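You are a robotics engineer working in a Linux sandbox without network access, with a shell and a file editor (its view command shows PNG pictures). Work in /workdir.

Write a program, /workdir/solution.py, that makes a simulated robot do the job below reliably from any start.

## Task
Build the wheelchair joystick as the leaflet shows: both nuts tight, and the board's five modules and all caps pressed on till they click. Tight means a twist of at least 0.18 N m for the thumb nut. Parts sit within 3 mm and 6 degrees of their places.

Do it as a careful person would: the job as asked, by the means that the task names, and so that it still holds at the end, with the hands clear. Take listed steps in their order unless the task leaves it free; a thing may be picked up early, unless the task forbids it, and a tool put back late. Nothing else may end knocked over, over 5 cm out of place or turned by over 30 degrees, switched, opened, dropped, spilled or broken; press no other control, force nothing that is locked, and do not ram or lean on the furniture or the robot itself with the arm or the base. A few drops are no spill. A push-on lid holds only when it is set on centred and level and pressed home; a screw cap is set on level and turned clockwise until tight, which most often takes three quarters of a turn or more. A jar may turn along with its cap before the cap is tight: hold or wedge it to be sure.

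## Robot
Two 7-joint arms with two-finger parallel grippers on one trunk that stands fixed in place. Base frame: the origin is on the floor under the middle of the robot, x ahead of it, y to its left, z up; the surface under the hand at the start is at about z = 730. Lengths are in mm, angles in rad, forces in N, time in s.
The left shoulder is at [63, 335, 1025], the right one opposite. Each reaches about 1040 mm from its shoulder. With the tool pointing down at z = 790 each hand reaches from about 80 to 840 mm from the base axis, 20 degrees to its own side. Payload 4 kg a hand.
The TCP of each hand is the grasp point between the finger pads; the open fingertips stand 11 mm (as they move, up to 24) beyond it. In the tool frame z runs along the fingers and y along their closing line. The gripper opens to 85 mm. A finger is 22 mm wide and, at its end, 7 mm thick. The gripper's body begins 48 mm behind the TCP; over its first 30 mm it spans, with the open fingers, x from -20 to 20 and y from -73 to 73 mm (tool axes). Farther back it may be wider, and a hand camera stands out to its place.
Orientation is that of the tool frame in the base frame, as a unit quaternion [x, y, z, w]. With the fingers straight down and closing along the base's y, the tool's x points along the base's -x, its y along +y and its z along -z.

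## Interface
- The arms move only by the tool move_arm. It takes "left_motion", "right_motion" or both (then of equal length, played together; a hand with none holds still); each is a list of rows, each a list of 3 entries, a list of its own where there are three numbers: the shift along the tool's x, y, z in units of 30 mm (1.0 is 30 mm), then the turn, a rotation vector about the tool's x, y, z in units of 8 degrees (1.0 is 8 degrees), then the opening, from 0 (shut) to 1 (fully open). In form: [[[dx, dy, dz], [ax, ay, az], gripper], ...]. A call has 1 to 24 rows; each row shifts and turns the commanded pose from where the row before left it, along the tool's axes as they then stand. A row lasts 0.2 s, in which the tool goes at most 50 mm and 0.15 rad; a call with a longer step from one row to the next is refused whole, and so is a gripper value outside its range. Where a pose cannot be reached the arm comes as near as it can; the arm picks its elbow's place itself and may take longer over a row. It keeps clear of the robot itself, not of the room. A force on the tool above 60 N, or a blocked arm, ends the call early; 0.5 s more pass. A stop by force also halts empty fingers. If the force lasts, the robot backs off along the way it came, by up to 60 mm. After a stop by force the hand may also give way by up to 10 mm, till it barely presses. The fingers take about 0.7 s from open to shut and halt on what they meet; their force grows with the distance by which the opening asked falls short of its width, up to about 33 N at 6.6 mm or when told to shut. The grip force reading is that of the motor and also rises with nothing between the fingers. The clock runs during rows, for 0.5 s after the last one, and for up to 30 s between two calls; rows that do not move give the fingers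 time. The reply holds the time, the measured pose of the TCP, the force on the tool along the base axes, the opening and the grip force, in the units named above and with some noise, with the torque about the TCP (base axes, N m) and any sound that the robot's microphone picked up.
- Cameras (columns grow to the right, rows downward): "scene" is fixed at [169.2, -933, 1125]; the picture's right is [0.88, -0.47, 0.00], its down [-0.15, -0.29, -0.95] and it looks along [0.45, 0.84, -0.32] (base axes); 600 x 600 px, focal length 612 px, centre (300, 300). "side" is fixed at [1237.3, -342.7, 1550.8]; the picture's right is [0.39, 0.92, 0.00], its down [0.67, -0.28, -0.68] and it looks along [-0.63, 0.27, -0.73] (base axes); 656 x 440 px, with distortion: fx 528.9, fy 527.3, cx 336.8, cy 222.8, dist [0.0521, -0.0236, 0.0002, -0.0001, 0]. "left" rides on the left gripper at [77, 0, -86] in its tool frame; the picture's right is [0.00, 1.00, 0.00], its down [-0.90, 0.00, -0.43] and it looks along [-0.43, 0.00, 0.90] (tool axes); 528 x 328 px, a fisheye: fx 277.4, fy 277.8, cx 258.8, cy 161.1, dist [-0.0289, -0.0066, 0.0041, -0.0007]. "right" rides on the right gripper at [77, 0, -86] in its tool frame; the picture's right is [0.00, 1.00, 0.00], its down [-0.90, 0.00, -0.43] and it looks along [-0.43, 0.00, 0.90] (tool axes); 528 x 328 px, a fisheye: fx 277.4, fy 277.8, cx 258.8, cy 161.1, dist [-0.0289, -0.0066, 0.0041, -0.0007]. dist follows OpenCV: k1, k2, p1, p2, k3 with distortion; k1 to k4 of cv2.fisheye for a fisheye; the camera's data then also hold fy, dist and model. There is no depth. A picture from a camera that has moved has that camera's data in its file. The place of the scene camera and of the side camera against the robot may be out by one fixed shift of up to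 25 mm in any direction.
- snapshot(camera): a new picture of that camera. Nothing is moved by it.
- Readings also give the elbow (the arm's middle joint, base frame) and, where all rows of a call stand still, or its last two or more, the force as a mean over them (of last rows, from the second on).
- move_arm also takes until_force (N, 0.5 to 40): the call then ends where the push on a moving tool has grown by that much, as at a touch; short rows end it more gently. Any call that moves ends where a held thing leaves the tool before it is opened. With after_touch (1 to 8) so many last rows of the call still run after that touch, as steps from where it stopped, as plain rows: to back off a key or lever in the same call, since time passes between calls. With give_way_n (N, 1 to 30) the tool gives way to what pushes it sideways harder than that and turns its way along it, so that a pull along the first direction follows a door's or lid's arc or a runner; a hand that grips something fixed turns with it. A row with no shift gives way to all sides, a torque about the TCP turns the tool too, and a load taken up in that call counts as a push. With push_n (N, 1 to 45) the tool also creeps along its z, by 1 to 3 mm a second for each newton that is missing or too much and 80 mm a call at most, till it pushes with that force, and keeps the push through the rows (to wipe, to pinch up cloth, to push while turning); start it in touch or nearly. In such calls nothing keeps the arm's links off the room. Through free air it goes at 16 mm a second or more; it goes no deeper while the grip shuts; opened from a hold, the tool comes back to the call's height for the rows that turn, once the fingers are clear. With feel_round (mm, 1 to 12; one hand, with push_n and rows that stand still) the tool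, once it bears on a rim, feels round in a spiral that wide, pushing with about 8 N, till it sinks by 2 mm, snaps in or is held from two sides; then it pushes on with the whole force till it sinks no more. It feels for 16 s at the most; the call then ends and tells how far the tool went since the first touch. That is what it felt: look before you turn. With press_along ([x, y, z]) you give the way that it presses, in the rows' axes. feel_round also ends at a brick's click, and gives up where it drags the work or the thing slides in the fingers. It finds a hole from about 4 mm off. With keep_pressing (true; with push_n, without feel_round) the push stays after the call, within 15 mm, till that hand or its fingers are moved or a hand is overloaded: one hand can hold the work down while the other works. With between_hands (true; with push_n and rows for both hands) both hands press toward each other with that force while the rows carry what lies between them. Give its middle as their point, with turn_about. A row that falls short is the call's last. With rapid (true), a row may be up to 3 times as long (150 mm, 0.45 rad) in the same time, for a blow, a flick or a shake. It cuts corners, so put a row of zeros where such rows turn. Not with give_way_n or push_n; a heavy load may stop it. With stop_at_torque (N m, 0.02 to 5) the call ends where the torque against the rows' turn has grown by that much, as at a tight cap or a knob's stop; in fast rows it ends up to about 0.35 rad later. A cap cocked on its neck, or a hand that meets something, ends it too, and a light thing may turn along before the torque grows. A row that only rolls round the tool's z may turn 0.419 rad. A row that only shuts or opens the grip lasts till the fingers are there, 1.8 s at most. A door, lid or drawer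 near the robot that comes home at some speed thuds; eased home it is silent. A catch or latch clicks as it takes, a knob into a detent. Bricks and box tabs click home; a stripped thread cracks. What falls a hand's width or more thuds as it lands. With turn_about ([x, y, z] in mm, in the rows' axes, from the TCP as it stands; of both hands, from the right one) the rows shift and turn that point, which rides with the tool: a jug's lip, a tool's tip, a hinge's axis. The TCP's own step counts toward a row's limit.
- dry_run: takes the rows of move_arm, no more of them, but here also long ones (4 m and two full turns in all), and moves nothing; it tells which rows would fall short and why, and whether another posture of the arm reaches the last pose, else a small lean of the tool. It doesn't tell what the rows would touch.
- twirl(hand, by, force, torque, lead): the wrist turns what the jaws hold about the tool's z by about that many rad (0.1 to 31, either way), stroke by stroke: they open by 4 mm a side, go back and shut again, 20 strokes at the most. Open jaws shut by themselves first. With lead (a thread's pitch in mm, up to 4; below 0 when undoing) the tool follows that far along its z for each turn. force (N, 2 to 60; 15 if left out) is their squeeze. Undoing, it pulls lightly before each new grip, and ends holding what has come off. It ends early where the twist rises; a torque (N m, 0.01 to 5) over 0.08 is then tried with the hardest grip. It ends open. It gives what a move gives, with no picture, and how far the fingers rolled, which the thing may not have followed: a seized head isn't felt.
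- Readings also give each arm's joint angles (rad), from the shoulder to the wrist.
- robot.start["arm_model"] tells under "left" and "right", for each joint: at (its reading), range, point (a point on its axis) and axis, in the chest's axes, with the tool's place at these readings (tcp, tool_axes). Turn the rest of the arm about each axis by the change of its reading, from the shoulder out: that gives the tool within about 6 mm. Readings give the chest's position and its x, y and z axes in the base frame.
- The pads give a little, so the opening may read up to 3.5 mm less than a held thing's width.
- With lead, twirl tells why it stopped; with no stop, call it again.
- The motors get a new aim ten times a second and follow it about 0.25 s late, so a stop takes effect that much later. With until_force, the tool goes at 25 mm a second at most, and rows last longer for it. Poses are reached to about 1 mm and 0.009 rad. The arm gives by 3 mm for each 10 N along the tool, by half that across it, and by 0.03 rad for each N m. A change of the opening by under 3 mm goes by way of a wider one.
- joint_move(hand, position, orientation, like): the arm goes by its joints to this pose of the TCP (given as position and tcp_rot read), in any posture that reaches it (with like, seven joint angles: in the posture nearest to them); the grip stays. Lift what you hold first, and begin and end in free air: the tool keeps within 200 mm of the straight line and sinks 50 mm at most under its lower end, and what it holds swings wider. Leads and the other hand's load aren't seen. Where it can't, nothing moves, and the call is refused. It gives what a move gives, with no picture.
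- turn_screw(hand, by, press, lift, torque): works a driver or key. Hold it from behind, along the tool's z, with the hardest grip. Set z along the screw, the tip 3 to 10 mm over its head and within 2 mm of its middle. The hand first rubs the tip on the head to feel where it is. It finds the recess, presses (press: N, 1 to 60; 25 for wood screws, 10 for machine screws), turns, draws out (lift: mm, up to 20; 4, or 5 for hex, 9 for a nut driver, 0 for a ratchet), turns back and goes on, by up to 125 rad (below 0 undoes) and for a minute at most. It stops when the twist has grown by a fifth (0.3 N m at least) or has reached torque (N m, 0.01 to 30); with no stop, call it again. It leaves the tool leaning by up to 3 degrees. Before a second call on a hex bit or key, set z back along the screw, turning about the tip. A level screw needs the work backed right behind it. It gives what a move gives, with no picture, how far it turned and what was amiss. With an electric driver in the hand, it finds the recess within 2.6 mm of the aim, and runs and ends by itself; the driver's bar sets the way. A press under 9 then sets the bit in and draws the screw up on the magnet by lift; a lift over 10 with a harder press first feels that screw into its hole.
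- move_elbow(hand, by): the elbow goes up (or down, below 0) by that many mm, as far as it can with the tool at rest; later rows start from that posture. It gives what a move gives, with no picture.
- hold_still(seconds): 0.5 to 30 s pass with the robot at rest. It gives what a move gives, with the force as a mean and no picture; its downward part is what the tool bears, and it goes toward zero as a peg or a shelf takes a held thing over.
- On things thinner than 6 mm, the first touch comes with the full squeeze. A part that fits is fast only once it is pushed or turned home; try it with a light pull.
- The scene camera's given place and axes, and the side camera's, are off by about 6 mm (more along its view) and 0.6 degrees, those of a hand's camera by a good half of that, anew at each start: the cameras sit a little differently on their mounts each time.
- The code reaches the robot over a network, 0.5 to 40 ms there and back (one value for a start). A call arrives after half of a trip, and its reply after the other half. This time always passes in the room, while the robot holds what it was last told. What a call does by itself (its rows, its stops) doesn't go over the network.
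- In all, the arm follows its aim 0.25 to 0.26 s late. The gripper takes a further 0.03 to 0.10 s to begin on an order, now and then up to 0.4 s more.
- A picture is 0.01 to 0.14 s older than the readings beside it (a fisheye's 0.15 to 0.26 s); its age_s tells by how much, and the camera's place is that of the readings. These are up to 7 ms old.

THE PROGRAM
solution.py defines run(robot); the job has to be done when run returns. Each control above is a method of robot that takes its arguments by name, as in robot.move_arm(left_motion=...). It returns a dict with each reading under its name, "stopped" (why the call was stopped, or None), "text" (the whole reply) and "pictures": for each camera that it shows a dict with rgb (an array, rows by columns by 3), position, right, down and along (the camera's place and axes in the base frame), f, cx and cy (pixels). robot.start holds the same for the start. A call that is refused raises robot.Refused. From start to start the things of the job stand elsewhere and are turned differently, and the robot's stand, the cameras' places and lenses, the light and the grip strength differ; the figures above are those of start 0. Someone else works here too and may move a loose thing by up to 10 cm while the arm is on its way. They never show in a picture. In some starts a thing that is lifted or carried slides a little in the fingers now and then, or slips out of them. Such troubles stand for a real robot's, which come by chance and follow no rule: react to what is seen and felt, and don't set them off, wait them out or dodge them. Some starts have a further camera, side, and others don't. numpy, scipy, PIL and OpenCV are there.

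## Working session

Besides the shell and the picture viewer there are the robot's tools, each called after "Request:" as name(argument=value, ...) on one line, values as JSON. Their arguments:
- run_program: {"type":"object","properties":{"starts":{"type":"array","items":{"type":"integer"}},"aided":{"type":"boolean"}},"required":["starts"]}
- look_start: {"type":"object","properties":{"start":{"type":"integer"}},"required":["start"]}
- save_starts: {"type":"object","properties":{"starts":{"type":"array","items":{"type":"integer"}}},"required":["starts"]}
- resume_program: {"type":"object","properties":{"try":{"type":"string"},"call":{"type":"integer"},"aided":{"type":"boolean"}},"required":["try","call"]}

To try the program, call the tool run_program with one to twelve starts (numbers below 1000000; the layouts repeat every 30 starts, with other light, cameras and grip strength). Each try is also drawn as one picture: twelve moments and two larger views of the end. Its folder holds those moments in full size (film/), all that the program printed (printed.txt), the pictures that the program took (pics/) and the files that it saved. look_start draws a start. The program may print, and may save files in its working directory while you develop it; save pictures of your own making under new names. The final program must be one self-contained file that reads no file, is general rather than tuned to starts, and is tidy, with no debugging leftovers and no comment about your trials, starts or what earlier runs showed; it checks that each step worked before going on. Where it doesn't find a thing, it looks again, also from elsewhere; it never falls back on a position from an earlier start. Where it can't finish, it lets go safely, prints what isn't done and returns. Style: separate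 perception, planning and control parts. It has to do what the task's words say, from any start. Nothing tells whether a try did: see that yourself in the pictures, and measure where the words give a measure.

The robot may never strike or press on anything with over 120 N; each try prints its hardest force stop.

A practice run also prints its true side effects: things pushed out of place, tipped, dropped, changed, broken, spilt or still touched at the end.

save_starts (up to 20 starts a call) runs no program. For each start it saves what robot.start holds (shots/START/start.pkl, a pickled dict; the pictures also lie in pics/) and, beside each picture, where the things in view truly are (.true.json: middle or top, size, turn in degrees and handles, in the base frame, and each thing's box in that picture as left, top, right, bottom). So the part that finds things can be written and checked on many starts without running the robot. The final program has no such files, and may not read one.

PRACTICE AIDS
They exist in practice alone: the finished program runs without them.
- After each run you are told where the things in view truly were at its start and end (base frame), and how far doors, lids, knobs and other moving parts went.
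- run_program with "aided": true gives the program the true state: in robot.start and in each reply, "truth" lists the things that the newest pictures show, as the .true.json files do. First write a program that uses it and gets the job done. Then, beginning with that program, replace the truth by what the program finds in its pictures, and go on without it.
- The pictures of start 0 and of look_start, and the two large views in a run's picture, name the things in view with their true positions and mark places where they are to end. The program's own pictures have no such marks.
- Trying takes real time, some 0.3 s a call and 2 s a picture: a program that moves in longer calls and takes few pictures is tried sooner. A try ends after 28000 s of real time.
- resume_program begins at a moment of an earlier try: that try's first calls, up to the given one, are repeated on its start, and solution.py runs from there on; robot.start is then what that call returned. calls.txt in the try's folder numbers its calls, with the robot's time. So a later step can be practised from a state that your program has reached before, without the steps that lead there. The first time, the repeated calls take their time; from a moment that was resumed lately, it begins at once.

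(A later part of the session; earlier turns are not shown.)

```bash
cd /workdir && cat src/60_control.py && cat x5.py && cat t70.py
```

```text
# ======================================================================================
# Control: the arms
# ======================================================================================

EASY_POSTURES = {"left": [-0.3, 0.25, 0.25, 1.8, -0.1, 1.1, 1.55], "right": [-0.8, 0.35, -0.4, 1.8, 0.1, 1.15, 1.3]}
GIVE = 0.55     # how far the aim of a tool lies beyond it for each newton of a steady push


class Setback(Exception):
    """A step did not work out; it can be tried again."""


@dataclass
class Load:
    part: Part
    hold: np.ndarray                # the part in the tool frame
    width: float
    place: np.ndarray               # a pose in which it could lie on the table
    askew: bool = False             # it has shifted in a way that is not known


class Arm:
    """One arm with its gripper and camera. Moves start from the measured pose, so errors do not add up."""

    def __init__(self, robot, hand, readings):
        self.robot, self.hand, self.readings = robot, hand, readings
        self.mount, self.opening, self.load, self.sounds = Mount(), 85.0, None, []
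        self.fell_short, self.strength = False, 0.0

    def reading(self, name):
        return np.array(self.readings[f"{self.hand}_{name}"], float)

    @property
    def pose(self):
        return rigid(self.reading("position"), Rotation.from_quat(self.reading("tcp_rot")).as_rotvec())

    @property
    def width(self):
        return float(self.reading("gripper_width"))

    @property
    def roll(self):
        return math.pi - SIDES[self.hand] * self.reading("joint angles")[6]

    @property
    def cramped(self):
        """Whether the arm has run into its limits, or its wrist has folded over and will do so."""
        return self.fell_short or (self.reading("joint angles")[5] < 0 and not self.load)

    @property
    def carried(self):
        return [(self.load.part.shape, self.load.hold)] if self.load else []

    @property
    def bodies(self):
        return hand_bodies(min(85, max(self.width, self.opening)), self.carried)

    def row(self, shift=(0, 0, 0), turn=(0, 0, 0)):
        return [[float(v) / 30 for v in shift], [math.degrees(v) / 8 for v in turn], min(1.0, self.opening / 85)]

    def rows(self, poses, step):
        rows, here = [], self.pose
        for T in poses:
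            start, way = here, inverse(here) @ T
            count = math.ceil(max(1, np.linalg.norm(way[:3, 3]) / step, np.linalg.norm(turn_of(way)) / 0.145))
            for share in np.arange(1, count + 1) / count:
                there = start @ rigid(way[:3, 3] * share, turn_of(way) * share)
                way_on, here = inverse(here) @ there, there
                rows.append(self.row(way_on[:3, 3], turn_of(way_on)))
        return rows

    def note(self, reply):
        """Takes in the reply to a move; tells why that was stopped, if it was."""
        self.readings.update(reply)
        self.strength = max(self.strength, float(self.reading("grip_force")))
        self.sounds += [sound for line in reply["text"].splitlines() if line.startswith("heard:")
                        for sound in ("snap", "pop", "crack") if sound in line]
        if self.load:
            self.check_load(reply["stopped"] or "")
        return reply["stopped"]

    def play(self, rows, **options):
        """Plays rows and tells whether they were stopped."""
        return any(self.note(self.robot.move_arm(**{f"{self.hand}_motion": rows[first:first + 24]}, **options))
                   for first in range(0, len(rows), 24))

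    def check_load(self, stopped):
        load = self.load
        if self.width < 2 or "left the tool" in stopped:
            self.load, load.part.last_place, load.part.dropped = None, self.pose[:3, 3], True
            raise Setback(f"the {load.part.name} slipped out of the fingers")
        if abs(self.width - load.width) > 1.8 and not load.askew:
            load.askew = load.part.dropped = True
            raise Setback(f"the {load.part.name} shifted in the fingers")

    def move(self, poses, step=48, rest=0):
        """Goes through the poses in free air and rests for so many rows."""
        if self.play(self.rows(poses, step) + [self.row()] * rest):
            raise Setback(f"the {self.hand} arm was stopped on its way")
        error = inverse(poses[-1]) @ self.pose
        if np.linalg.norm(error[:3, 3]) > 20 or np.linalg.norm(turn_of(error)) > 0.08:
            self.fell_short = True
            raise Setback(f"the {self.hand} arm fell short")

    def unwind(self, T):
        """Rises to the height of T, goes there, and takes up an easy posture."""
        risen = shifted(self.pose, UP * max(0, T[2, 3] - self.pose[2, 3]))
        self.play(self.rows([risen, shifted(risen, T[:3, 3] - risen[:3, 3])], 40))
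        self.fell_short = False
        self.note(self.robot.joint_move(hand=self.hand, position=T[:3, 3].tolist(), like=EASY_POSTURES[self.hand],
                                        orientation=Rotation.from_matrix(T[:3, :3]).as_quat().tolist()))

    def settle(self, T, within=0.45):
        """Comes to rest at T as exactly as the arm allows."""
        for _ in range(2):
            error = inverse(T) @ self.pose
            if math.hypot(*error[:2, 3]) < within and abs(error[2, 3]) < 2 and np.linalg.norm(turn_of(error)) < 0.005:
                return
            self.move([T], 20, rest=2)
        if np.linalg.norm(self.pose[:3, 3] - T[:3, 3]) > 3:
            raise Setback(f"the {self.hand} arm fell short")

    def advance(self, T, step, force):
        """Goes towards T till the push on the tool has grown by force; tells whether it did."""
        return self.play(self.rows([T], step), until_force=force)

    def press(self, rows, force, **options):
        """Plays rows while pushing along the tool with that force, and takes back what the arm has given."""
        if not self.play(rows, push_n=force, **options):
            self.play([self.row((0, 0, -GIVE * force))])

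    def feel_in(self):
        """Lets a held part that bears on a rim find its way in."""
        self.press([self.row()] * 2, 8, feel_round=5)

    def wiggle_in(self):
        """Frees a held part that binds, by small turns under a light push."""
        self.press([self.row(turn=(0, 0, turn)) for turn in (0.02, -0.02, -0.02, 0.02) * 3] + [self.row()], 8)

    def twist_in(self, angles, force):
        """Lets a held nut slide onto its stud, by turning it through the angles under a light push."""
        self.press([self.row(turn=(0, 0, angle / 8)) for angle in angles for _ in range(8)] + [self.row()], force)

    def set_opening(self, opening, rest=1):
        self.opening = opening
        self.play([self.row()] * rest)

    def let_go(self, opening):
        if self.load:
            self.load.part.last_place, self.load = self.pose[:3, 3], None
        self.set_opening(opening, 2)

    def turn(self, angle, opening, rest=0, **options):
        """Sets the opening, then rolls about the tool's axis; tells whether that was stopped."""
        wait, self.opening = opening != self.opening, opening
        count = math.ceil(abs(angle) / 0.41)
        rows = [self.row()] * wait + [self.row(turn=(0, 0, angle / count))] * count + [self.row()] * rest
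        return self.play(rows, **options)

    def meets_twist(self, torque, angle):
        """Tries to turn what is between the open fingers on by angle; tells whether it resisted with that torque."""
        stopped = self.note(self.robot.twirl(hand=self.hand, by=angle, force=60, torque=torque, lead=THREAD_PITCH))
        return "rose to the torque" in (stopped or "")

    def look(self):
        picture = self.robot.snapshot(camera=self.hand)["pictures"][self.hand]
        return View(picture, self.reading("position"), min(85.0, self.width), self.mount, self.carried)
# nut experiment: offsets, pull test, forced setbacks
_C = dict(n=0, at=None)
_start_nut = Job.start_nut
def _test_start(self, stop):
    rng = _C['rng']; a = rng.uniform(0, 6.28); size = rng.choice([0, 0.6, 1.0])
    ok = _start_nut(self, replace(stop, tool=shifted(stop.tool, (size * math.cos(a), size * math.sin(a), 0))))
    h = self.arm.pose[2, 3] - stop.tool[2, 3]; pull = None
    if ok and rng.random() < 0.5:
        pull = self.arm.advance(shifted(self.arm.pose, 6 * UP), 1, 2.5), round(self.arm.pose[2, 3] - stop.tool[2, 3], 1)
        if not pull[0]: ok = _start_nut(self, stop)
    print('START', size, ok, 'height %.1f' % h, 'pull', pull)
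    _C['n'] = 0; _C['at'] = rng.choice([1, 6, 12, 999])
    return ok
Job.start_nut = _test_start
_stroke = Job.stroke
def _test_stroke(self, *a, **k):
    _C['n'] += 1
    if _C['n'] == _C['at']: raise Setback('FORCED at stroke %d' % _C['n'])
    return _stroke(self, *a, **k)
Job.stroke = _test_stroke
def _build(self):
    self.survey(); sc = self.scene; loose = sc.loose
    _C['rng'] = np.random.default_rng(int(abs(self.arm.mount.pose[0, 3]) * 1e4))
    def waiting():
        if _sys._getframe(1).f_code.co_name == 'assemble': return [p for p in loose() if p is sc.base or p.name in ('stick unit', 'cover') or p.thread]
        return loose()
    sc.loose = waiting
    self.assemble()
Job.build = _build
import pickle,glob,sys,numpy as np
for d in sorted(sum((glob.glob('runs/%s*'%a.replace('_','_start')) for a in sys.argv[1:]),[])):
    f=open(d+'/moves.pkl','rb'); M=[]
    while True:
        try: M.append(pickle.load(f))
        except Exception: break
    T=[];G=0
    for m in M:
        h=m['hand']; r=m['rep']
        if 'tighten.stroke' in m['where'] and r[h+'_gripper_width']<28:
            T.append(r[h+'_wrist_torque'][2]); G=r[h+'_grip_force']
        if m['name']=='twirl':
            print(d[5:],h[0],'grip %.0f'%G,'n',len(T),'mean %.3f'%np.mean(T),'last',T[-3:],'|',(r['stopped'] or 'None')[-75:]); T=[]
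```

```bash
cd /workdir && ls runs | tail -80 && ls runs/026_start455 && cat runs/026_start455/printed.txt && cat devlog.py spies.py
```

```text
018_start60
018_start62
018_start63
018_start67
018_start77
018_start78
018_start81
018_start82
019_start60
019_start62
019_start64
019_start66
019_start69
019_start73
019_start75
019_start76
019_start79
019_start80
019_start83
019_start87
020_start301
020_start304
020_start305
020_start308
020_start310
020_start312
020_start315
020_start323
021_start100
021_start102
021_start104
021_start114
021_start115
021_start116
021_start118
021_start119
021_start161
021_start91
021_start95
021_start98
022_start100
022_start114
022_start118
022_start95
023_start100
023_start114
023_start118
023_start62
023_start63
023_start77
023_start82
023_start95
024_start118
024_start63
024_start77
024_start95
025_start420
025_start422
025_start423
025_start426
025_start427
025_start435
025_start437
025_start438
025_start441
025_start442
025_start447
025_start449
026_start451
026_start454
026_start455
026_start459
026_start460
026_start463
026_start466
026_start469
026_start470
026_start472
026_start474
026_start478
calls.txt
film
film.png
pics
printed.txt
solution.py
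Fitted the stick unit.
Fitted the centring cone.
Fitted the circuit board.
Fitted the buzzer.
Fitted the fuse.
Fitted the radio module.
Fitted the display.
Fitted the relay.
Fitted the cover.
Fitted the first thumb nut.
Fitted the second thumb nut.
Fitted the blue cap.
Fitted the red cap.
Fitted the green cap.
Fitted the yellow cap.
Fitted the gaiter.
Fitted the gaiter ring.
Fitted the handle.
Fitted the handle cap.
The joystick is built.


# ---------------------------------------------------------------- development logging
import pickle as _pk, sys as _sys, time as _time, traceback as _tb
_LOG = open('log.txt', 'w'); _PICS = open('views.pkl', 'wb'); _MOVES = open('moves.pkl', 'wb'); _S = dict(job=None, n=0, calls=0, t=0)
def log(*a):
    print(*a, file=_LOG, flush=True)
def _where(skip=2):
    f = _sys._getframe(skip); names = []
    while f and len(names) < 6:
        n = f.f_code.co_name
        if n in ('build', '_build', 'run', 'assemble'): break
        if n not in ('play', 'advance_part', '_wrapped', 'call', '<genexpr>', '_chaos_play', '_chaos_look', '_chaos_advance'): names.append(n)
        f = f.f_back
    return '.'.join(names[::-1])
def _f(v, n=1): return '[' + ' '.join('%.*f' % (n, x) for x in v) + ']'
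class _Robot:
    def __init__(s, r): s.r = r; s.start = r.start; s.Refused = r.Refused
    def __getattr__(s, name):
        def call(**kw):
            rep = getattr(s.r, name)(**kw); _S['calls'] += 1
            h = 'left' if 'left_motion' in kw or kw.get('camera') == 'left' or kw.get('hand') == 'left' else 'right'
            _S['t'] = rep.get('t', _S['t'])
            if name == 'snapshot':
                job = _S['job']; arm = job.arms.get(kw['camera']); sc = job.scene; pic = dict(rep['pictures'][kw['camera']])
                pic['rgb'] = cv2.imencode('.png', pic['rgb'])[1]
                if arm:
                    pic.update(tcp=arm.reading('position'), width=min(85., arm.width), hand=h, name=_where(), truth=rep.get('truth', []), t=_S['t'], call=_S['calls'],
                           mount=arm.mount.pose.copy(), load=(arm.load.part.name, arm.load.hold.copy()) if arm.load else None,
                           belief={p.name: p.pose for p in (*sc.parts, sc.rest, sc.leaflet)}, fitted=[p.name for p in sc.parts if p.fitted])
                    _pk.dump(pic, _PICS); _PICS.flush()
                log('#%d t%.0f PIC %d %s %s' % (_S['calls'], _S['t'], _S['n'], h, _where())); _S['n'] += 1; _S['truth'] = rep.get('truth', [])
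            else:
                _pk.dump(dict(name=name, kw=kw, where=_where(), hand=h, aim=_S.get('aim'), rep={k: v for k, v in rep.items() if k not in ('pictures',)}), _MOVES); _MOVES.flush()
                o = ' '.join('%s=%s' % (k, round(v, 2) if isinstance(v, float) else v) for k, v in kw.items() if 'motion' not in k)
                extra = [l for l in rep['text'].splitlines() if l.startswith('heard') or 'short' in l or 'felt' in l]
                R = Rotation.from_quat(rep[h + '_tcp_rot']).as_matrix()
                log('#%d t%.0f %s %s r%d %s p%s y%.2f w%.1f F%s Tz%.2f %s %s' % (_S['calls'], _S['t'], h[0], _where(), len(kw.get(h + '_motion', [])), o, _f(rep[h + '_position']) + (' e' + _f(rep[h + '_position'] - _S['aim'][:3, 3]) if _S.get('aim') is not None and np.linalg.norm(rep[h + '_position'] - _S['aim'][:3, 3]) < 15 else ''),
                    math.atan2(-R[1, 0], -R[0, 0]), rep[h + '_gripper_width'], _f(rep.get(h + '_mean force', rep[h + '_wrist_force'])), rep[h + '_wrist_torque'][2],
                    'STOP ' + rep['stopped'][:150] if rep['stopped'] else '', ' | '.join(extra)[:300]))
            return rep
        return call
def _spy(name, show):
    old = globals()[name]
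    def _wrapped(*a, **k):
        t = _time.process_time(); out = old(*a, **k)
        try: log('   >', name, show(out, *a, **k), 'cpu %.1f' % (_time.process_time() - t))
        except Exception as e: log('   >', name, 'logerr', repr(e))
        return out
    globals()[name] = _wrapped
def _p(T): return 'None' if T is None else '%s yaw %.1f lean %.1f' % (_f(T[:3, 3]), math.degrees(yaw_of(T)), math.degrees(lean_of(T)))
def _true(T):
    if T is None: return ''
    t = min(_S.get('truth') or [None], key=lambda t: t and math.dist(t['centre'][:2], T[:2, 3]) + 0.3 * abs(t['foot_top_z'][0] - T[2, 3]))
    return '' if t is None else 'TRUE %s %s z%.0f yaw %.0f tilt %.0f' % (t['name'], _f(t['centre'][:2], 0), t['foot_top_z'][0], t['yaw'], t['tilt'])
exec(open('/workdir/spies.py').read())
_print = print
def print(*a, **k):
    _print(*a, **k)
    if 'file' not in k: _print('***', *a, file=_LOG, flush=True)
_init = Job.__init__
def _job_init(self, robot): _init(self, robot); _S['job'] = self
Job.__init__ = _job_init
_rows = Arm.rows
def _arm_rows(self, poses, step): _S['aim'] = poses[-1]; return _rows(self, poses, step)
Arm.rows = _arm_rows
_run = run
def run(robot):
    try: _run(_Robot(robot))
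    except Exception: print(_tb.format_exc())
    print('time %.0f calls %d pics %d cpu %.0f' % (_S['t'], _S['calls'], _S['n'], _time.process_time()))
_spy('locate', lambda T, view, scene, thing: '%s %s moved %s %s' % (thing.name, _p(T), '' if T is None else _f((T - thing.pose)[:2, 3]), _true(T)))
_spy('calibrate', lambda r, views, things: 'residual %.2f mount %s %s' % (r, _f((inverse(Mount().pose) @ views[0].mount.pose)[:3, 3]), _f(np.degrees(turn_of(inverse(Mount().pose) @ views[0].mount.pose)), 2)))
_spy('review', lambda gone, *a: [t.name for t in gone])
_spy('search', lambda r, table, scene, wanted, *a: ''.join('\n        %s %s %s' % (t.name, _p(t.pose), _true(t.pose)) for t in wanted) if len(wanted) < 4 else 'missing %s' % [t.name for t in wanted if t.pose is None])
_spy('measure_seat', lambda r, view, scene, part: '%s off %s %s' % (part.name, _f((inverse(scene.base.pose @ part.seat) @ r[0])[:3, 3], 2), _p(r[0])))
_spy('plan_transfer', lambda t, scene, part, a: part.name + (' none' if t is None else ' %s cost %.1f open %.1f %s' % (t.hand, t.pick.cost, t.pick.opening, 'ferry to ' + _f(t.spot.tool[:2, 3], 0) if t.spot else '')))
_spy('plan_stroke', lambda r, *a: '%.2f' % r[1])
_spy('still_there', lambda r, view, scene, part: '%s %s score %.2f off %s' % (part.name, r, *(lambda m: (m[0], _f((m[1] - part.pose)[:2, 3])))(match(view, part.shape, [part.pose], 8, scene.shapes(part), light=0.8))))
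_spy('on_its_seat', lambda r, views, scene, part: '%s %s' % (part.name, r))
_spy('find_perched', lambda r, views, scene, part: '%s score %.2f middle %s %s TRUE %s' % (part.name, r[0], _f(apply(r[1], part.shape.middle)), _p(r[1]), _truth_of(part)))
def _truth_of(part):
    key = part.name.replace('first ', '').replace('second ', '')
    return [(_f(t['centre'], 0), t['foot_top_z'], t['yaw'], t['tilt']) for t in _S.get('truth') or [] if t['name'].endswith(key) or t['name'].startswith(key) and key not in ('gaiter', 'handle')]
_spy('measure_turned', lambda T, view, scene, part: '%s %s' % (part.name, _p(inverse(scene.base.pose @ part.seat) @ T)))
```

```bash
cd /workdir && grep -l -i "nut" t*.py x*.py ex*.py; cat runs/026_start455/calls.txt | grep -n -i twirl; sed -n 1,10p runs/026_start455/calls.txt; for f in x1.py x2.py x3.py x4.py x6.py; do echo "== $f"; head -40 $f; done
```

```text
t1.py
t12.py
t29.py
t31.py
t40.py
t50.py
t56.py
t69.py
x1.py
x2.py
x3.py
x4.py
x5.py
ex1.py
ex3.py
311:311 597.9 s twirl
420:420 817.3 s twirl
448:448 880.7 s twirl
476:476 952.8 s twirl
504:504 1015.4 s twirl
532:532 1082.2 s twirl
1 4.0 s move_arm
2 4.0 s snapshot
3 7.9 s move_arm
4 7.9 s snapshot
5 10.6 s move_arm
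6 10.7 s snapshot
7 13.4 s move_arm
8 13.4 s snapshot
9 16.1 s move_arm
10 16.1 s snapshot
== x1.py
def _tighten(self, first, stroke, wide):
    arm = self.arm; second = _S.setdefault('nuts', 0); _S['nuts'] += 1
    def yaw(tag):
        arm.look(); t = [t for t in _S['truth'] if 'nut' in t['name'] and math.dist(t['centre'][:2], arm.pose[:2, 3]) < 10]
        log('XX %s yaw %s g%.0f w%.1f' % (tag, t[0]['yaw'] if t else None, arm.reading('grip_force'), arm.width))
    def back():
        arm.turn(roll_of(arm.hand, arm.pose) - roll_of(arm.hand, first) or 0.01, wide, rest=1)
    def slow(n):
        arm.set_opening(0, 2); yaw('gripped')
        for i in range(n):
            arm.turn(0.07, 0, rest=2); yaw('slow T%.2f' % arm.twist())
        back(); yaw('open')
    def fast(a):
        st = arm.turn(min(a, stroke), 0, rest=1); yaw('fast %.1f T%.2f' % (a, arm.reading('wrist_torque')[2])); back(); yaw('open')
    def tw(tq):
        r = arm.robot.twirl(hand=arm.hand, by=min(1.2, stroke), force=60, torque=tq, lead=1.25); arm.readings.update(r)
        yaw('twirl %.2f %s' % (tq, [l for l in r['text'].splitlines() if not l.startswith(('left', 'right', 'chest', 't:'))])); arm.opening = wide; arm.move([first], 5, rest=2)
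    yaw('stopped')
    if not second: slow(9); tw(0.2); tw(0.25); fast(1.2); fast(1.2); fast(2.4)
    else: tw(0.2); tw(0.25); fast(1.2); fast(1.2); slow(9); fast(1.2)
    return True
Job.tighten = _tighten
== x2.py
def _close(self, part):
    arm = self.arm
    T = min(plan_vantages(self.scene, arm.hand, part.pose[:3, 3], 87, arm.bodies), key=lambda v: v[0] + 0.2 * abs(roll_of(arm.hand, v[1]) - arm.roll))[1]
    self.travel(T, 34, rest=3)
    if not self.measure(arm.look(), part): raise Setback('close look failed')
def _topple(self, part, times):
    """lays a part down by the reverse of the righting move"""
    sc = self.scene
    for k in range(times):
        if part.pose is None: self.seek(part); _close(self, part)
        def plan(p):
            opts = []
            widths = {g.yaw: g.width for g in part.grips}
            T = part.pose; middle = apply(T, part.shape.middle)
            for same, (yaw, width), flip in itertools.product(part.equivalents(T), list(widths.items())[:1], (0, math.pi)):
                closing = (same @ pose(yaw=yaw + flip))[:3, 1]; after = part.resting(rigid(turn=math.pi / 2 * closing) @ T)
                if abs(closing[2]) > 0.1 or after[2, 2] > T[2, 2] - 0.5: continue
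                tips = pose(*middle, math.atan2(-closing[0], closing[1])) @ rigid(turn=(0, -0.55, 0)) @ DOWNWARD @ pose(z=6)
                for lying in (np.eye(4), after @ inverse(T)):
                    tips = shifted(tips, lying[2, :3] * max(0, TABLE + 2 - apply(lying @ tips, [(-11, 0, 0), (11, 0, 0)])[:, 2].min()))
                hold = inverse(backed(tips, finger_tip(width))) @ T
                for hand in HANDS:
                    for pick in stops_at(hand, [T], hold, width, sc.shapes(part), LOOK_BACK):
                        opts.append((pick.cost + 0.3 * (hand != self.arm.hand) + 0.1 * abs(roll_of(hand, pick.tool) - math.pi), Transfer(part, hand, pick, hold, width), shifted(after, [*T[:2, 3], 0])))
            for _, t, after in sorted(opts, key=lambda o: o[0])[:3]:
                t.spot = plan_spot(sc, part, t.hand, t.hold, t.width, after, WORK_PLACE)
                if t.spot: return t
            raise Setback('no way to topple')
        self.plan = plan
        try: self.set_down(self.pick(part).spot)
        finally: del self.plan
        part.lose()
def _right(self, part):
    troubled = False
    for _ in range(6):
        try:
            if troubled: self.recover()
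            troubled = False
            if part.pose is None: self.seek(part); _close(self, part)
            if lean_of(part.pose) < 0.3: return print('upright', part.name)
== x3.py
# drop tests: the fingers are opened at a random point over the assembly
_BASES = {0: (645, -92), 1: (614, -35), 2: (650, -119), 3: (654, -46), 4: (583, -76), 5: (503, 45), 6: (515, -170), 7: (618, -103), 8: (506, -24), 9: (450, 65), 10: (583, 61), 11: (443, 77), 12: (543, -17), 13: (492, 12), 14: (459, 4), 15: (562, -78), 16: (422, -101), 17: (678, -178), 18: (743, 30), 19: (466, 79), 20: (414, -137), 21: (613, 98), 22: (634, -74), 23: (564, 22), 24: (504, 110), 25: (574, 18), 26: (513, 29), 27: (604, 98), 28: (515, -60), 29: (518, -36)}
_A1 = [('stick unit', 2), ('centring cone', 2), ('circuit board', 3)]
_A2 = [('stick unit', 0), ('circuit board', 1), ('buzzer', 1), ('fuse', 1), ('radio module', 1), ('display', 1), ('relay', 1)]
_B1 = [('stick unit', 0), ('cover', 3), ('blue cap', 1), ('red cap', 1), ('green cap', 1), ('first thumb nut', 1)]
_B2 = [('stick unit', 0), ('cover', 1), ('gaiter', 2), ('gaiter ring', 1), ('handle', 2), ('handle cap', 1)]
_LANES = {1: _A1, 4: _A1, 5: _A2, 8: _A2, 9: _A2, 10: _B1, 12: _B1, 13: _B1, 15: _B2, 23: _B2, 25: _B2, 26: _B2,
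          11: _A1, 14: _A2, 19: _B1, 24: _B2, 28: _A1, 29: _B1}
_C = dict(left=0, phase=None, rng=None, tell=None)
def _caller():
    f, names = _sys._getframe(2), []
    while f: names.append(f.f_code.co_name); f = f.f_back
    return names
_play = Arm.play
def _chaos_play(self, rows, **options):
    names = _caller(); phase = 'aim' if 'aim' in names and 'travel' in names else 'high' if 'seat' in names and 'travel' in names else 'down' if 'seat' in names and 'advance' in names else None
    if self.load and _C['left'] and phase and phase == _C['phase'] and self.load.part is _C['part']:
        rng = _C['rng']; k = int(len(rows) * rng.uniform(0.75 if phase == 'aim' else 0.1, 0.95)); part = self.load.part
        if k: _play(self, rows[:k], **options)
        self.load = None; self.opening = min(85, self.width + 14)
        _play(self, [[r[0], r[1], self.opening / 85] for r in rows[k:k + 2]] + [self.row()], **options)
        _C['left'] -= 1; _C['phase'] = rng.choice(['aim', 'high', 'high', 'down']); _C['tell'] = part
        part.last_place = self.pose[:3, 3]; part.dropped = True
        raise Setback('DROP of the %s in phase %s at %s' % (part.name, phase, _f(apply(inverse(_S['job'].scene.base.pose), part.last_place), 0)))
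    return _play(self, rows, **options)
Arm.play = _chaos_play
_look = Arm.look
def _chaos_look(self):
    v = _look(self)
    if _C['tell'] is not None and _truth_of(_C['tell']):
        b = _S['job'].scene.base.pose
        print('LANDED', _truth_of(_C['tell']), 'base', _p(b), 'stick', _truth_of(_S['job'].scene.part('stick unit'))); _C['tell'] = None
    return v
Arm.look = _chaos_look
_advance = Job.advance_part
def _chaos_advance(self, part):
    if part is not _C.get('part'):
        _C.update(left=_C['drops'].pop(part.name, 0), part=part, phase=_C['rng'].choice(['aim', 'high', 'high', 'down']))
    return _advance(self, part)
Job.advance_part = _chaos_advance
== x4.py
# nut seating experiment
def _build(self):
    self.survey(); sc = self.scene
    for name in ('stick unit', 'cover'):
        part = sc.part(name)
        while not part.fitted:
            try: self.advance_part(part)
            except Setback as e: print('Setback', e); self.recover()
    part = sc.part('first thumb nut'); rng = np.random.default_rng(int(abs(self.arm.mount.pose[0, 3]) * 1e4))
    trials = [(size, method) for size in (0, 0.8, 1.3, 1.9) for method in ('push10', 'turn2', 'turn4', 'turn8') for _ in range(2)]
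    while trials:
        try:
            if not self.arm.load:
                if part.pose is None: self.seek(part)
                transfer = self.size_up(part); self.pick(transfer)
                if transfer.spot: self.set_down(transfer.spot); continue
            arm = self.arm; stop, way = self.aim(part)
            self.travel(shifted(stop.tool, 30 * UP), rest=2, margin=12)
            for _ in range(2):
                size, method = trials.pop(0); a = rng.uniform(0, 6.28)
                tool = shifted(stop.tool, (size * math.cos(a), size * math.sin(a), 0))
                arm.move([shifted(tool, 12 * UP)], 8, rest=2); arm.settle(shifted(tool, 12 * UP))
                touched = arm.advance(shifted(tool, 4 * UP), 2.5, 2.5) or arm.advance(shifted(tool, -5 * UP), 1.2, 2)
                e0 = (arm.pose - stop.tool)[:3, 3]; e1 = e0; note = ''
                if e0[2] > 2.2:
                    if method == 'push10': arm.advance(shifted(arm.pose, -UP * (e0[2] + 9)), 1.2, 10)
                    else:
                        sign = 1 if arm.roll < 3.14 else 1
                        arm.play([arm.row(turn=(0, 0, t)) for t in (-0.14,) * 4 + (0.14,) * 4] + [arm.row()], push_n=int(method[4:]))
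                    e1 = (arm.pose - stop.tool)[:3, 3]
                arm.move([shifted(arm.pose, UP * (14 - e1[2]))], 3, rest=2)
                print('TRIAL', size, method, 'touch', _f(e0), 'after', _f(e1) if e1 is not e0 else '-', 'lift F', _f(arm.reading('wrist_force')), 'w %.1f' % arm.width)
            self.withdraw(10)
        except Setback as e:
            print('Setback', e); self.recover()
Job.build = _build
== x6.py
# the base is believed to be elsewhere while a large part is held
_C = dict(rng=None, done=set())
_seat = Job.seat
def _test_seat(self, part):
    rng = _C['rng'] = _C['rng'] or np.random.default_rng(int(abs(self.arm.mount.pose[0, 3]) * 1e4))
    if part.name in ('circuit board', 'cover', 'handle') and part.name not in _C['done']:
        _C['done'].add(part.name); a = rng.uniform(0, 6.28); d = rng.uniform(12, 22)
        self.scene.base.pose = self.scene.base.pose @ pose(d * math.cos(a), d * math.sin(a), 0, rng.uniform(-0.06, 0.06))
        print('SHIFTED belief by %.0f' % d)
    return _seat(self, part)
Job.seat = _test_seat
```

```bash
cd /workdir && export OMP_NUM_THREADS=1 OPENBLAS_NUM_THREADS=1; python3 t70.py 019 020 021 022 023 024 025 2>&1 | sort -k4 -n | cut -c1-200
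```

```text
  ret = ret.dtype.type(ret / rcount)
  return _methods._mean(a, axis=axis, dtype=dtype,
numpy/_core/_methods.py:144: RuntimeWarning: invalid value encountered in scalar divide
numpy/_core/fromnumeric.py:3860: RuntimeWarning: Mean of empty slice.
023_start100 l grip 0 n 0 mean nan last [] | the twist at the wrist rose to the torque asked for
023_start100 l grip 0 n 0 mean nan last [] | the twist at the wrist rose to the torque asked for
023_start114 l grip 0 n 0 mean nan last [] | the twist at the wrist rose to the torque asked for
023_start114 r grip 0 n 0 mean nan last [] | the twist at the wrist rose to the torque asked for
023_start62 r grip 0 n 0 mean nan last [] | the twist at the wrist rose to the torque asked for
023_start62 r grip 0 n 0 mean nan last [] | the twist at the wrist rose to the torque asked for
023_start77 r grip 0 n 0 mean nan last [] | the twist at the wrist rose to the torque asked for
023_start77 r grip 0 n 0 mean nan last [] | the twist at the wrist rose to the torque asked for
023_start82 l grip 0 n 0 mean nan last [] | the twist at the wrist rose to the torque asked for
023_start82 r grip 0 n 0 mean nan last [] | the twist at the wrist rose to the torque asked for
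023_start95 l grip 0 n 0 mean nan last [] | the twist at the wrist rose to the torque asked for
023_start95 r grip 0 n 0 mean nan last [] | the twist at the wrist rose to the torque asked for
019_start75 r grip 20 n 12 mean 0.165 last [0.13, 0.14, 0.2] | the twist at the wrist rose to the torque asked for
019_start73 r grip 21 n 12 mean -0.020 last [0.01, -0.02, 0.01] | None
019_start73 r grip 21 n 12 mean 0.009 last [0.06, 0.02, 0.02] | None
019_start73 r grip 21 n 12 mean 0.024 last [-0.04, 0.02, 0.03] | the twist at the wrist rose to the torque asked for
019_start73 r grip 21 n 12 mean 0.057 last [0.04, -0.12, 0.01] | the twist at the wrist rose to the torque asked for
019_start75 r grip 21 n 12 mean 0.041 last [0.09, 0.12, 0.07] | the twist at the wrist rose to the torque asked for
019_start75 r grip 21 n 12 mean 0.072 last [0.08, 0.03, 0.12] | None
019_start75 r grip 21 n 12 mean 0.090 last [0.02, 0.17, 0.14] | None
019_start75 r grip 21 n 12 mean 0.115 last [0.12, 0.14, 0.13] | None
019_start75 r grip 21 n 12 mean 0.177 last [0.15, 0.16, 0.24] | None
025_start422 r grip 21 n 12 mean 0.096 last [0.08, -0.01, -0.02] | the twist at the wrist rose to the torque asked for
025_start422 r grip 21 n 12 mean 0.160 last [0.18, 0.24, 0.08] | the twist at the wrist rose to the torque asked for
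019_start69 l grip 22 n 12 mean 0.186 last [0.25, 0.24, 0.23] | the twist at the wrist rose to the torque asked for
021_start98 l grip 22 n 12 mean 0.077 last [0.04, 0.16, 0.12] | the twist at the wrist rose to the torque asked for
025_start435 r grip 22 n 12 mean 0.058 last [0.02, 0.02, 0.06] | the twist at the wrist rose to the torque asked for
025_start435 r grip 22 n 12 mean 0.221 last [0.24, 0.15, 0.21] | the twist at the wrist rose to the torque asked for
019_start69 l grip 23 n 12 mean 0.251 last [0.25, 0.23, 0.31] | the twist at the wrist rose to the torque asked for
021_start98 r grip 23 n 12 mean 0.127 last [0.2, 0.16, 0.16] | the twist at the wrist rose to the torque asked for
021_start118 r grip 24 n 11 mean -0.020 last [0.08, -0.12, 0.02] | the twist at the wrist rose to the torque asked for
021_start118 r grip 24 n 11 mean 0.063 last [0.12, 0.04, 0.18] | the twist at the wrist rose to the torque asked for
019_start60 r grip 25 n 10 mean 0.213 last [0.21, 0.23, 0.24] | the twist at the wrist rose to the torque asked for
021_start102 r grip 25 n 11 mean 0.166 last [0.28, 0.01, 0.07] | the twist at the wrist rose to the torque asked for
021_start102 r grip 25 n 11 mean 0.243 last [0.17, 0.27, 0.36] | the twist at the wrist rose to the torque asked for
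021_start116 l grip 25 n 10 mean 0.258 last [0.3, 0.32, 0.34] | the twist at the wrist rose to the torque asked for
021_start116 r grip 25 n 11 mean 0.319 last [0.36, 0.29, 0.39] | the twist at the wrist rose to the torque asked for
019_start60 r grip 26 n 10 mean 0.031 last [0.14, 0.06, -0.02] | the twist at the wrist rose to the torque asked for
021_start100 l grip 26 n 10 mean -0.043 last [-0.1, -0.04, -0.01] | the twist at the wrist rose to the torque asked for
025_start437 r grip 27 n 9 mean 0.120 last [0.08, 0.14, 0.1] | the twist at the wrist rose to the torque asked for
025_start437 r grip 27 n 9 mean 0.210 last [0.24, 0.21, 0.24] | the twist at the wrist rose to the torque asked for
025_start438 r grip 27 n 9 mean 0.048 last [0.06, -0.01, 0.16] | the twist at the wrist rose to the torque asked for
025_start438 r grip 27 n 9 mean 0.209 last [0.27, 0.2, 0.23] | the twist at the wrist rose to the torque asked for
019_start64 l grip 29 n 7 mean 0.324 last [0.35, 0.29, 0.27] | the twist at the wrist rose to the torque asked for
019_start64 r grip 29 n 7 mean 0.223 last [0.29, 0.23, 0.22] | the twist at the wrist rose to the torque asked for
019_start79 r grip 29 n 7 mean 0.147 last [0.14, 0.18, 0.27] | the twist at the wrist rose to the torque asked for
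019_start79 r grip 29 n 7 mean 0.169 last [0.19, 0.19, 0.22] | the twist at the wrist rose to the torque asked for
021_start91 r grip 30 n 5 mean 0.030 last [-0.01, -0.02, 0.02] | the twist at the wrist rose to the torque asked for
021_start95 r grip 30 n 6 mean 0.220 last [0.3, 0.19, 0.25] | the twist at the wrist rose to the torque asked for
024_start95 l grip 30 n 6 mean 0.265 last [0.22, 0.31, 0.26] | the twist at the wrist rose to the torque asked for
024_start95 r grip 30 n 6 mean 0.195 last [0.07, 0.14, 0.24] | the twist at the wrist rose to the torque asked for
025_start441 l grip 30 n 5 mean 0.140 last [0.19, 0.15, 0.02] | the twist at the wrist rose to the torque asked for
021_start91 l grip 31 n 5 mean -0.006 last [0.04, -0.04, 0.1] | the twist at the wrist rose to the torque asked for
025_start441 l grip 31 n 5 mean 0.390 last [0.47, 0.45, 0.36] | the twist at the wrist rose to the torque asked for
025_start447 r grip 31 n 4 mean 0.245 last [0.27, 0.14, 0.24] | the twist at the wrist rose to the torque asked for
025_start427 r grip 32 n 4 mean 0.207 last [0.21, 0.23, 0.26] | the twist at the wrist rose to the torque asked for
025_start427 r grip 32 n 4 mean 0.382 last [0.32, 0.4, 0.4] | the twist at the wrist rose to the torque asked for
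025_start447 l grip 32 n 4 mean 0.233 last [0.22, 0.28, 0.26] | the twist at the wrist rose to the torque asked for
024_start63 l grip 33 n 4 mean 0.182 last [0.12, 0.21, 0.26] | the twist at the wrist rose to the torque asked for
024_start63 r grip 33 n 3 mean 0.283 last [0.31, 0.28, 0.26] | the twist at the wrist rose to the torque asked for
019_start83 r grip 35 n 3 mean 0.130 last [0.2, 0.01, 0.18] | the twist at the wrist rose to the torque asked for
021_start104 l grip 35 n 3 mean 0.323 last [0.3, 0.31, 0.36] | the twist at the wrist rose to the torque asked for
021_start104 r grip 35 n 3 mean 0.137 last [0.11, 0.18, 0.12] | the twist at the wrist rose to the torque asked for
021_start115 r grip 35 n 3 mean 0.077 last [0.02, 0.1, 0.11] | the twist at the wrist rose to the torque asked for
021_start115 r grip 35 n 3 mean 0.210 last [0.15, 0.29, 0.19] | the twist at the wrist rose to the torque asked for
019_start83 r grip 36 n 3 mean 0.397 last [0.39, 0.4, 0.4] | the twist at the wrist rose to the torque asked for
019_start66 r grip 37 n 3 mean 0.173 last [0.16, 0.15, 0.21] | the twist at the wrist rose to the torque asked for
019_start66 r grip 37 n 3 mean 0.387 last [0.35, 0.36, 0.45] | the twist at the wrist rose to the torque asked for
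019_start76 r grip 38 n 3 mean 0.340 last [0.24, 0.36, 0.42] | the twist at the wrist rose to the torque asked for
019_start80 r grip 38 n 3 mean 0.077 last [0.14, -0.04, 0.13] | the twist at the wrist rose to the torque asked for
019_start80 r grip 38 n 3 mean 0.163 last [0.12, 0.21, 0.16] | the twist at the wrist rose to the torque asked for
019_start76 r grip 39 n 3 mean 0.387 last [0.38, 0.41, 0.37] | the twist at the wrist rose to the torque asked for
021_start161 l grip 40 n 3 mean 0.437 last [0.39, 0.49, 0.43] | the twist at the wrist rose to the torque asked for
021_start161 r grip 40 n 3 mean 0.167 last [0.13, 0.2, 0.17] | the twist at the wrist rose to the torque asked for
025_start423 l grip 42 n 3 mean 0.583 last [0.6, 0.61, 0.54] | the twist at the wrist rose to the torque asked for
025_start423 r grip 42 n 3 mean 0.540 last [0.48, 0.6, 0.54] | the twist at the wrist rose to the torque asked for
025_start449 r grip 42 n 3 mean 0.170 last [0.18, 0.2, 0.13] | the twist at the wrist rose to the torque asked for
025_start449 r grip 42 n 3 mean 0.287 last [0.26, 0.31, 0.29] | the twist at the wrist rose to the torque asked for
021_start114 l grip 43 n 3 mean 0.357 last [0.38, 0.33, 0.36] | the twist at the wrist rose to the torque asked for
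021_start114 r grip 43 n 3 mean 0.413 last [0.36, 0.49, 0.39] | the twist at the wrist rose to the torque asked for
025_start420 r grip 43 n 3 mean 0.470 last [0.46, 0.48, 0.47] | the twist at the wrist rose to the torque asked for
025_start420 r grip 44 n 3 mean 0.163 last [0.13, 0.15, 0.21] | the twist at the wrist rose to the torque asked for
025_start426 r grip 44 n 3 mean 0.083 last [0.2, -0.08, 0.13] | the twist at the wrist rose to the torque asked for
025_start426 r grip 44 n 3 mean 0.530 last [0.5, 0.51, 0.58] | the twist at the wrist rose to the torque asked for
021_start119 r grip 45 n 3 mean 0.403 last [0.49, 0.37, 0.35] | the twist at the wrist rose to the torque asked for
021_start119 r grip 45 n 3 mean 0.517 last [0.53, 0.52, 0.5] | the twist at the wrist rose to the torque asked for
```

```bash
cd /workdir && export OMP_NUM_THREADS=1 OPENBLAS_NUM_THREADS=1; grep -l "XX " runs/*/log.txt; grep -h "XX " runs/*/log.txt | cut -c1-260 | head -150; grep -n -i "nut" src/20_parts.py src/50_plan.py
```

```text
runs/015_start4/log.txt
runs/015_start7/log.txt
runs/015_start8/log.txt
runs/016_start12/log.txt
runs/016_start14/log.txt
runs/016_start4/log.txt
runs/016_start8/log.txt
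runs/017_start4/log.txt
XX step 0 w25.4 g24 mean 0.022 sd 0.03
XX step 1 w25.4 g24 mean 0.018 sd 0.03
XX step 2 w25.4 g24 mean -0.012 sd 0.04
XX step 3 w25.1 g24 mean 0.028 sd 0.04
XX step 4 w25.1 g24 mean 0.034 sd 0.06
XX step 5 w25.1 g23 mean 0.092 sd 0.03
XX step 6 w25.1 g24 mean 0.070 sd 0.03
XX step 7 w25.1 g24 mean 0.118 sd 0.08
XX step 8 w25.4 g23 mean 0.160 sd 0.03
XX step 9 w25.4 g23 mean 0.130 sd 0.06
XX step 10 w25.8 g24 mean 0.078 sd 0.06
XX step 11 w25.8 g24 mean 0.074 sd 0.04
XX step 12 w25.8 g24 mean 0.014 sd 0.06
XX step 13 w25.8 g24 mean -0.012 sd 0.05
XX step 14 w25.6 g24 mean -0.008 sd 0.02
XX step 15 w25.3 g24 mean -0.078 sd 0.04
XX step 16 w25.3 g24 mean 0.070 sd 0.02
XX step 17 w25.3 g24 mean 0.076 sd 0.04
XX step 18 w25.9 g24 mean 0.136 sd 0.04
XX step 19 w26.0 g24 mean 0.112 sd 0.06
XX step 20 w26.0 g24 mean 0.070 sd 0.02
XX step 21 w26.0 g24 mean 0.056 sd 0.04
XX slow 0.15 True turned 0.01 Tz -0.05
XX slow 0.2 True turned 0.02 Tz -0.02
XX slow 0.25 True turned 0.03 Tz -0.03
XX slow 0.3 True turned 0.04 Tz 0.02
XX twirl 0.2 ['fingers rolled: 0.017', 'strokes: 2', 'stopped: the twist at the wrist rose to the torque asked for']
XX twirl 0.3 ['fingers rolled: 0.995', 'strokes: 1']
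XX step 0 w25.3 g39 mean 0.076 sd 0.03
XX step 1 w25.3 g39 mean 0.064 sd 0.02
XX step 2 w25.3 g39 mean 0.112 sd 0.04
XX step 3 w25.3 g39 mean 0.142 sd 0.04
XX step 4 w25.3 g39 mean 0.136 sd 0.05
XX step 5 w25.3 g39 mean 0.138 sd 0.10
XX step 6 w26.1 g39 mean 0.176 sd 0.05
XX step 7 w26.1 g39 mean 0.206 sd 0.05
XX step 8 w26.1 g39 mean 0.138 sd 0.08
XX step 9 w25.2 g38 mean 0.134 sd 0.02
XX step 10 w25.2 g39 mean 0.082 sd 0.05
XX step 11 w25.2 g39 mean 0.090 sd 0.05
XX step 12 w25.2 g39 mean 0.160 sd 0.12
XX step 13 w25.3 g39 mean 0.254 sd 0.11
XX step 14 w25.3 g38 mean 0.238 sd 0.14
XX step 15 w25.3 g39 mean 0.196 sd 0.06
XX step 16 w25.9 g39 mean 0.172 sd 0.08
XX step 17 w25.9 g39 mean 0.166 sd 0.11
XX step 18 w25.9 g39 mean 0.064 sd 0.09
XX step 19 w25.6 g39 mean 0.064 sd 0.08
XX step 20 w25.6 g39 mean -0.056 sd 0.07
XX step 21 w25.1 g38 mean -0.052 sd 0.05
XX slow 0.15 True turned 0.01 Tz -0.25
XX slow 0.2 True turned 0.03 Tz -0.27
XX slow 0.25 True turned 0.32 Tz -0.2
XX slow 0.3 True turned 0.03 Tz -0.22
XX twirl 0.2 ['fingers rolled: 0.0', 'strokes: 2', 'stopped: the twist at the wrist rose to the torque asked for']
XX twirl 0.3 ['fingers rolled: 0.279', 'strokes: 2', 'stopped: the twist at the wrist rose to the torque asked for']
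XX step 0 w26.1 g42 mean 0.056 sd 0.07
XX step 1 w26.1 g42 mean 0.038 sd 0.04
XX step 2 w26.1 g42 mean 0.076 sd 0.07
XX step 3 w26.1 g42 mean 0.100 sd 0.04
XX step 4 w26.1 g42 mean 0.104 sd 0.11
XX step 5 w25.4 g42 mean 0.044 sd 0.03
XX step 6 w25.4 g42 mean -0.080 sd 0.05
XX step 7 w25.3 g41 mean 0.154 sd 0.10
XX step 8 w25.3 g42 mean 0.172 sd 0.08
XX step 9 w25.3 g42 mean 0.216 sd 0.10
XX step 10 w25.3 g41 mean 0.318 sd 0.10
XX step 11 w25.4 g42 mean 0.288 sd 0.14
XX step 12 w25.4 g42 mean 0.372 sd 0.10
XX step 13 w25.4 g42 mean 0.336 sd 0.05
XX step 14 w25.9 g42 mean 0.302 sd 0.09
XX step 15 w25.9 g42 mean 0.250 sd 0.09
XX step 16 w25.9 g42 mean 0.212 sd 0.04
XX step 17 w25.6 g42 mean 0.166 sd 0.11
XX step 18 w25.6 g42 mean 0.074 sd 0.05
XX step 19 w25.0 g42 mean 0.238 sd 0.02
XX step 20 w25.0 g43 mean 0.300 sd 0.06
XX step 21 w25.4 g42 mean 0.358 sd 0.11
XX slow 0.15 True turned 0.03 Tz -0.57
XX slow 0.2 True turned 0.03 Tz -0.49
XX slow 0.25 True turned 0.03 Tz -0.36
XX slow 0.3 True turned 0.05 Tz -0.43
XX twirl 0.2 ['fingers rolled: 0.017', 'strokes: 2', 'stopped: the twist at the wrist rose to the torque asked for']
XX twirl 0.3 ['fingers rolled: 0.017', 'strokes: 2', 'stopped: the twist at the wrist rose to the torque asked for']
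XX stopped yaw -11.0 g0 w34.3
XX gripped yaw -11.0 g33 w25.9
XX slow T0.15 yaw -14.0 g32 w25.9
XX slow T0.19 yaw -17.0 g33 w25.9
XX slow T0.14 yaw -17.0 g33 w25.9
XX slow T0.05 yaw -17.0 g33 w25.6
XX slow T-0.02 yaw -17.0 g33 w25.6
XX slow T0.18 yaw -17.0 g33 w25.2
XX slow T0.21 yaw -18.0 g33 w25.2
XX slow T0.21 yaw -20.0 g33 w25.7
XX slow T0.24 yaw -22.0 g32 w25.7
XX open yaw -22.0 g0 w34.2
XX twirl 0.20 ['fingers rolled: 0.0', 'strokes: 2', 'stopped: the twist at the wrist rose to the torque asked for'] yaw -23.0 g0 w38.5
XX twirl 0.25 ['fingers rolled: 0.017', 'strokes: 2', 'stopped: the twist at the wrist rose to the torque asked for'] yaw -23.0 g0 w38.7
XX fast 1.2 T0.06 yaw -24.0 g33 w25.4
XX open yaw -24.0 g0 w35.0
XX fast 1.2 T0.18 yaw -24.0 g33 w25.5
XX open yaw -24.0 g0 w34.4
XX fast 2.4 T-0.02 yaw -25.0 g32 w26.1
XX open yaw -25.0 g0 w34.8
XX stopped yaw 58.0 g0 w34.6
XX twirl 0.20 ['fingers rolled: 0.017', 'strokes: 2', 'stopped: the twist at the wrist rose to the torque asked for'] yaw 46.0 g0 w39.3
XX twirl 0.25 ['fingers rolled: 0.017', 'strokes: 2', 'stopped: the twist at the wrist rose to the torque asked for'] yaw 45.0 g0 w38.5
XX fast 1.2 T0.31 yaw 44.0 g33 w25.4
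XX open yaw 44.0 g0 w34.5
XX fast 1.2 T0.42 yaw 44.0 g32 w25.5
XX open yaw 44.0 g0 w34.5
XX gripped yaw 44.0 g33 w25.7
XX slow T0.17 yaw 43.0 g33 w25.4
XX slow T0.25 yaw 43.0 g33 w25.3
XX slow T0.27 yaw 43.0 g33 w25.3
XX slow T0.23 yaw 43.0 g33 w25.9
XX slow T0.17 yaw 42.0 g33 w25.9
XX slow T0.12 yaw 42.0 g33 w25.9
XX slow T0.07 yaw 42.0 g33 w25.5
XX slow T0.09 yaw 42.0 g33 w25.5
XX slow T0.17 yaw 42.0 g32 w25.5
XX open yaw 42.0 g0 w34.5
XX fast 1.2 T0.38 yaw 42.0 g33 w25.1
XX open yaw 42.0 g0 w34.4
XX stopped yaw 94.0 g0 w33.8
XX gripped yaw 94.0 g43 w25.1
XX slow T0.10 yaw 91.0 g42 w25.1
XX slow T0.10 yaw 87.0 g43 w25.1
XX slow T0.12 yaw 84.0 g43 w25.1
XX slow T0.21 yaw 81.0 g43 w25.1
XX slow T0.10 yaw 78.0 g43 w25.1
XX slow T0.11 yaw 75.0 g43 w25.1
XX slow T0.20 yaw 73.0 g43 w25.1
XX slow T0.26 yaw 70.0 g43 w25.5
XX slow T0.24 yaw 70.0 g43 w25.5
XX open yaw 70.0 g0 w33.7
XX twirl 0.20 ['fingers rolled: 0.0', 'strokes: 2', 'stopped: the twist at the wrist rose to the torque asked for'] yaw 70.0 g0 w38.2
XX twirl 0.25 ['fingers rolled: 0.017', 'strokes: 2', 'stopped: the twist at the wrist rose to the torque asked for'] yaw 70.0 g0 w38.4
XX fast 1.2 T0.37 yaw 68.0 g43 w25.7
XX open yaw 68.0 g0 w33.1
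XX fast 1.2 T-0.06 yaw 67.0 g43 w26.3
XX open yaw 67.0 g0 w33.8
XX fast 2.4 T0.29 yaw 66.0 g42 w26.1
XX open yaw 66.0 g0 w33.9
XX stopped yaw 2.0 g0 w34.4
XX twirl 0.20 ['fingers rolled: 0.017', 'strokes: 2', 'stopped: the twist at the wrist rose to the torque asked for'] yaw 0.0 g0 w37.9
XX twirl 0.25 ['fingers rolled: 0.017', 'strokes: 2', 'stopped: the twist at the wrist rose to the torque asked for'] yaw -3.0 g0 w38.0
XX fast 1.2 T0.02 yaw -17.0 g43 w26.1
XX open yaw -17.0 g0 w34.8
XX fast 1.2 T0.13 yaw -17.0 g43 w25.8
src/20_parts.py:78:def nut_shape():
src/20_parts.py:164:    on_stud: bool = False           # a nut that was found on its stud, but is not known to be tight
src/20_parts.py:225:    for name, x in (("first thumb nut", STUD_X), ("second thumb nut", -STUD_X)):
src/20_parts.py:226:        parts.append(Part(name, nut_shape(), 0, seat=pose(x, 0, 47.5), grips=[Grip(25.5)], thread=8))
src/20_parts.py:281:            return [] if self.part("first thumb nut").fitted else [cover]
src/50_plan.py:11:NUT_RISE, NUT_SPARE = 2.0, 8.0      # how much higher and wider than on a tight nut the fingers stand between strokes
src/50_plan.py:104:    stroke: float = 0.0             # how far the tool has room to turn clockwise from there, at a nut
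src/50_plan.py:147:    first, stroke = plan_stroke(scene, hand, shifted(seat @ inverse(centred), NUT_RISE * UP), width + NUT_SPARE)
src/50_plan.py:149:    return [replace(stop, opening=width + NUT_SPARE, stroke=stroke) for stop in stops if stroke > 0.6]
```

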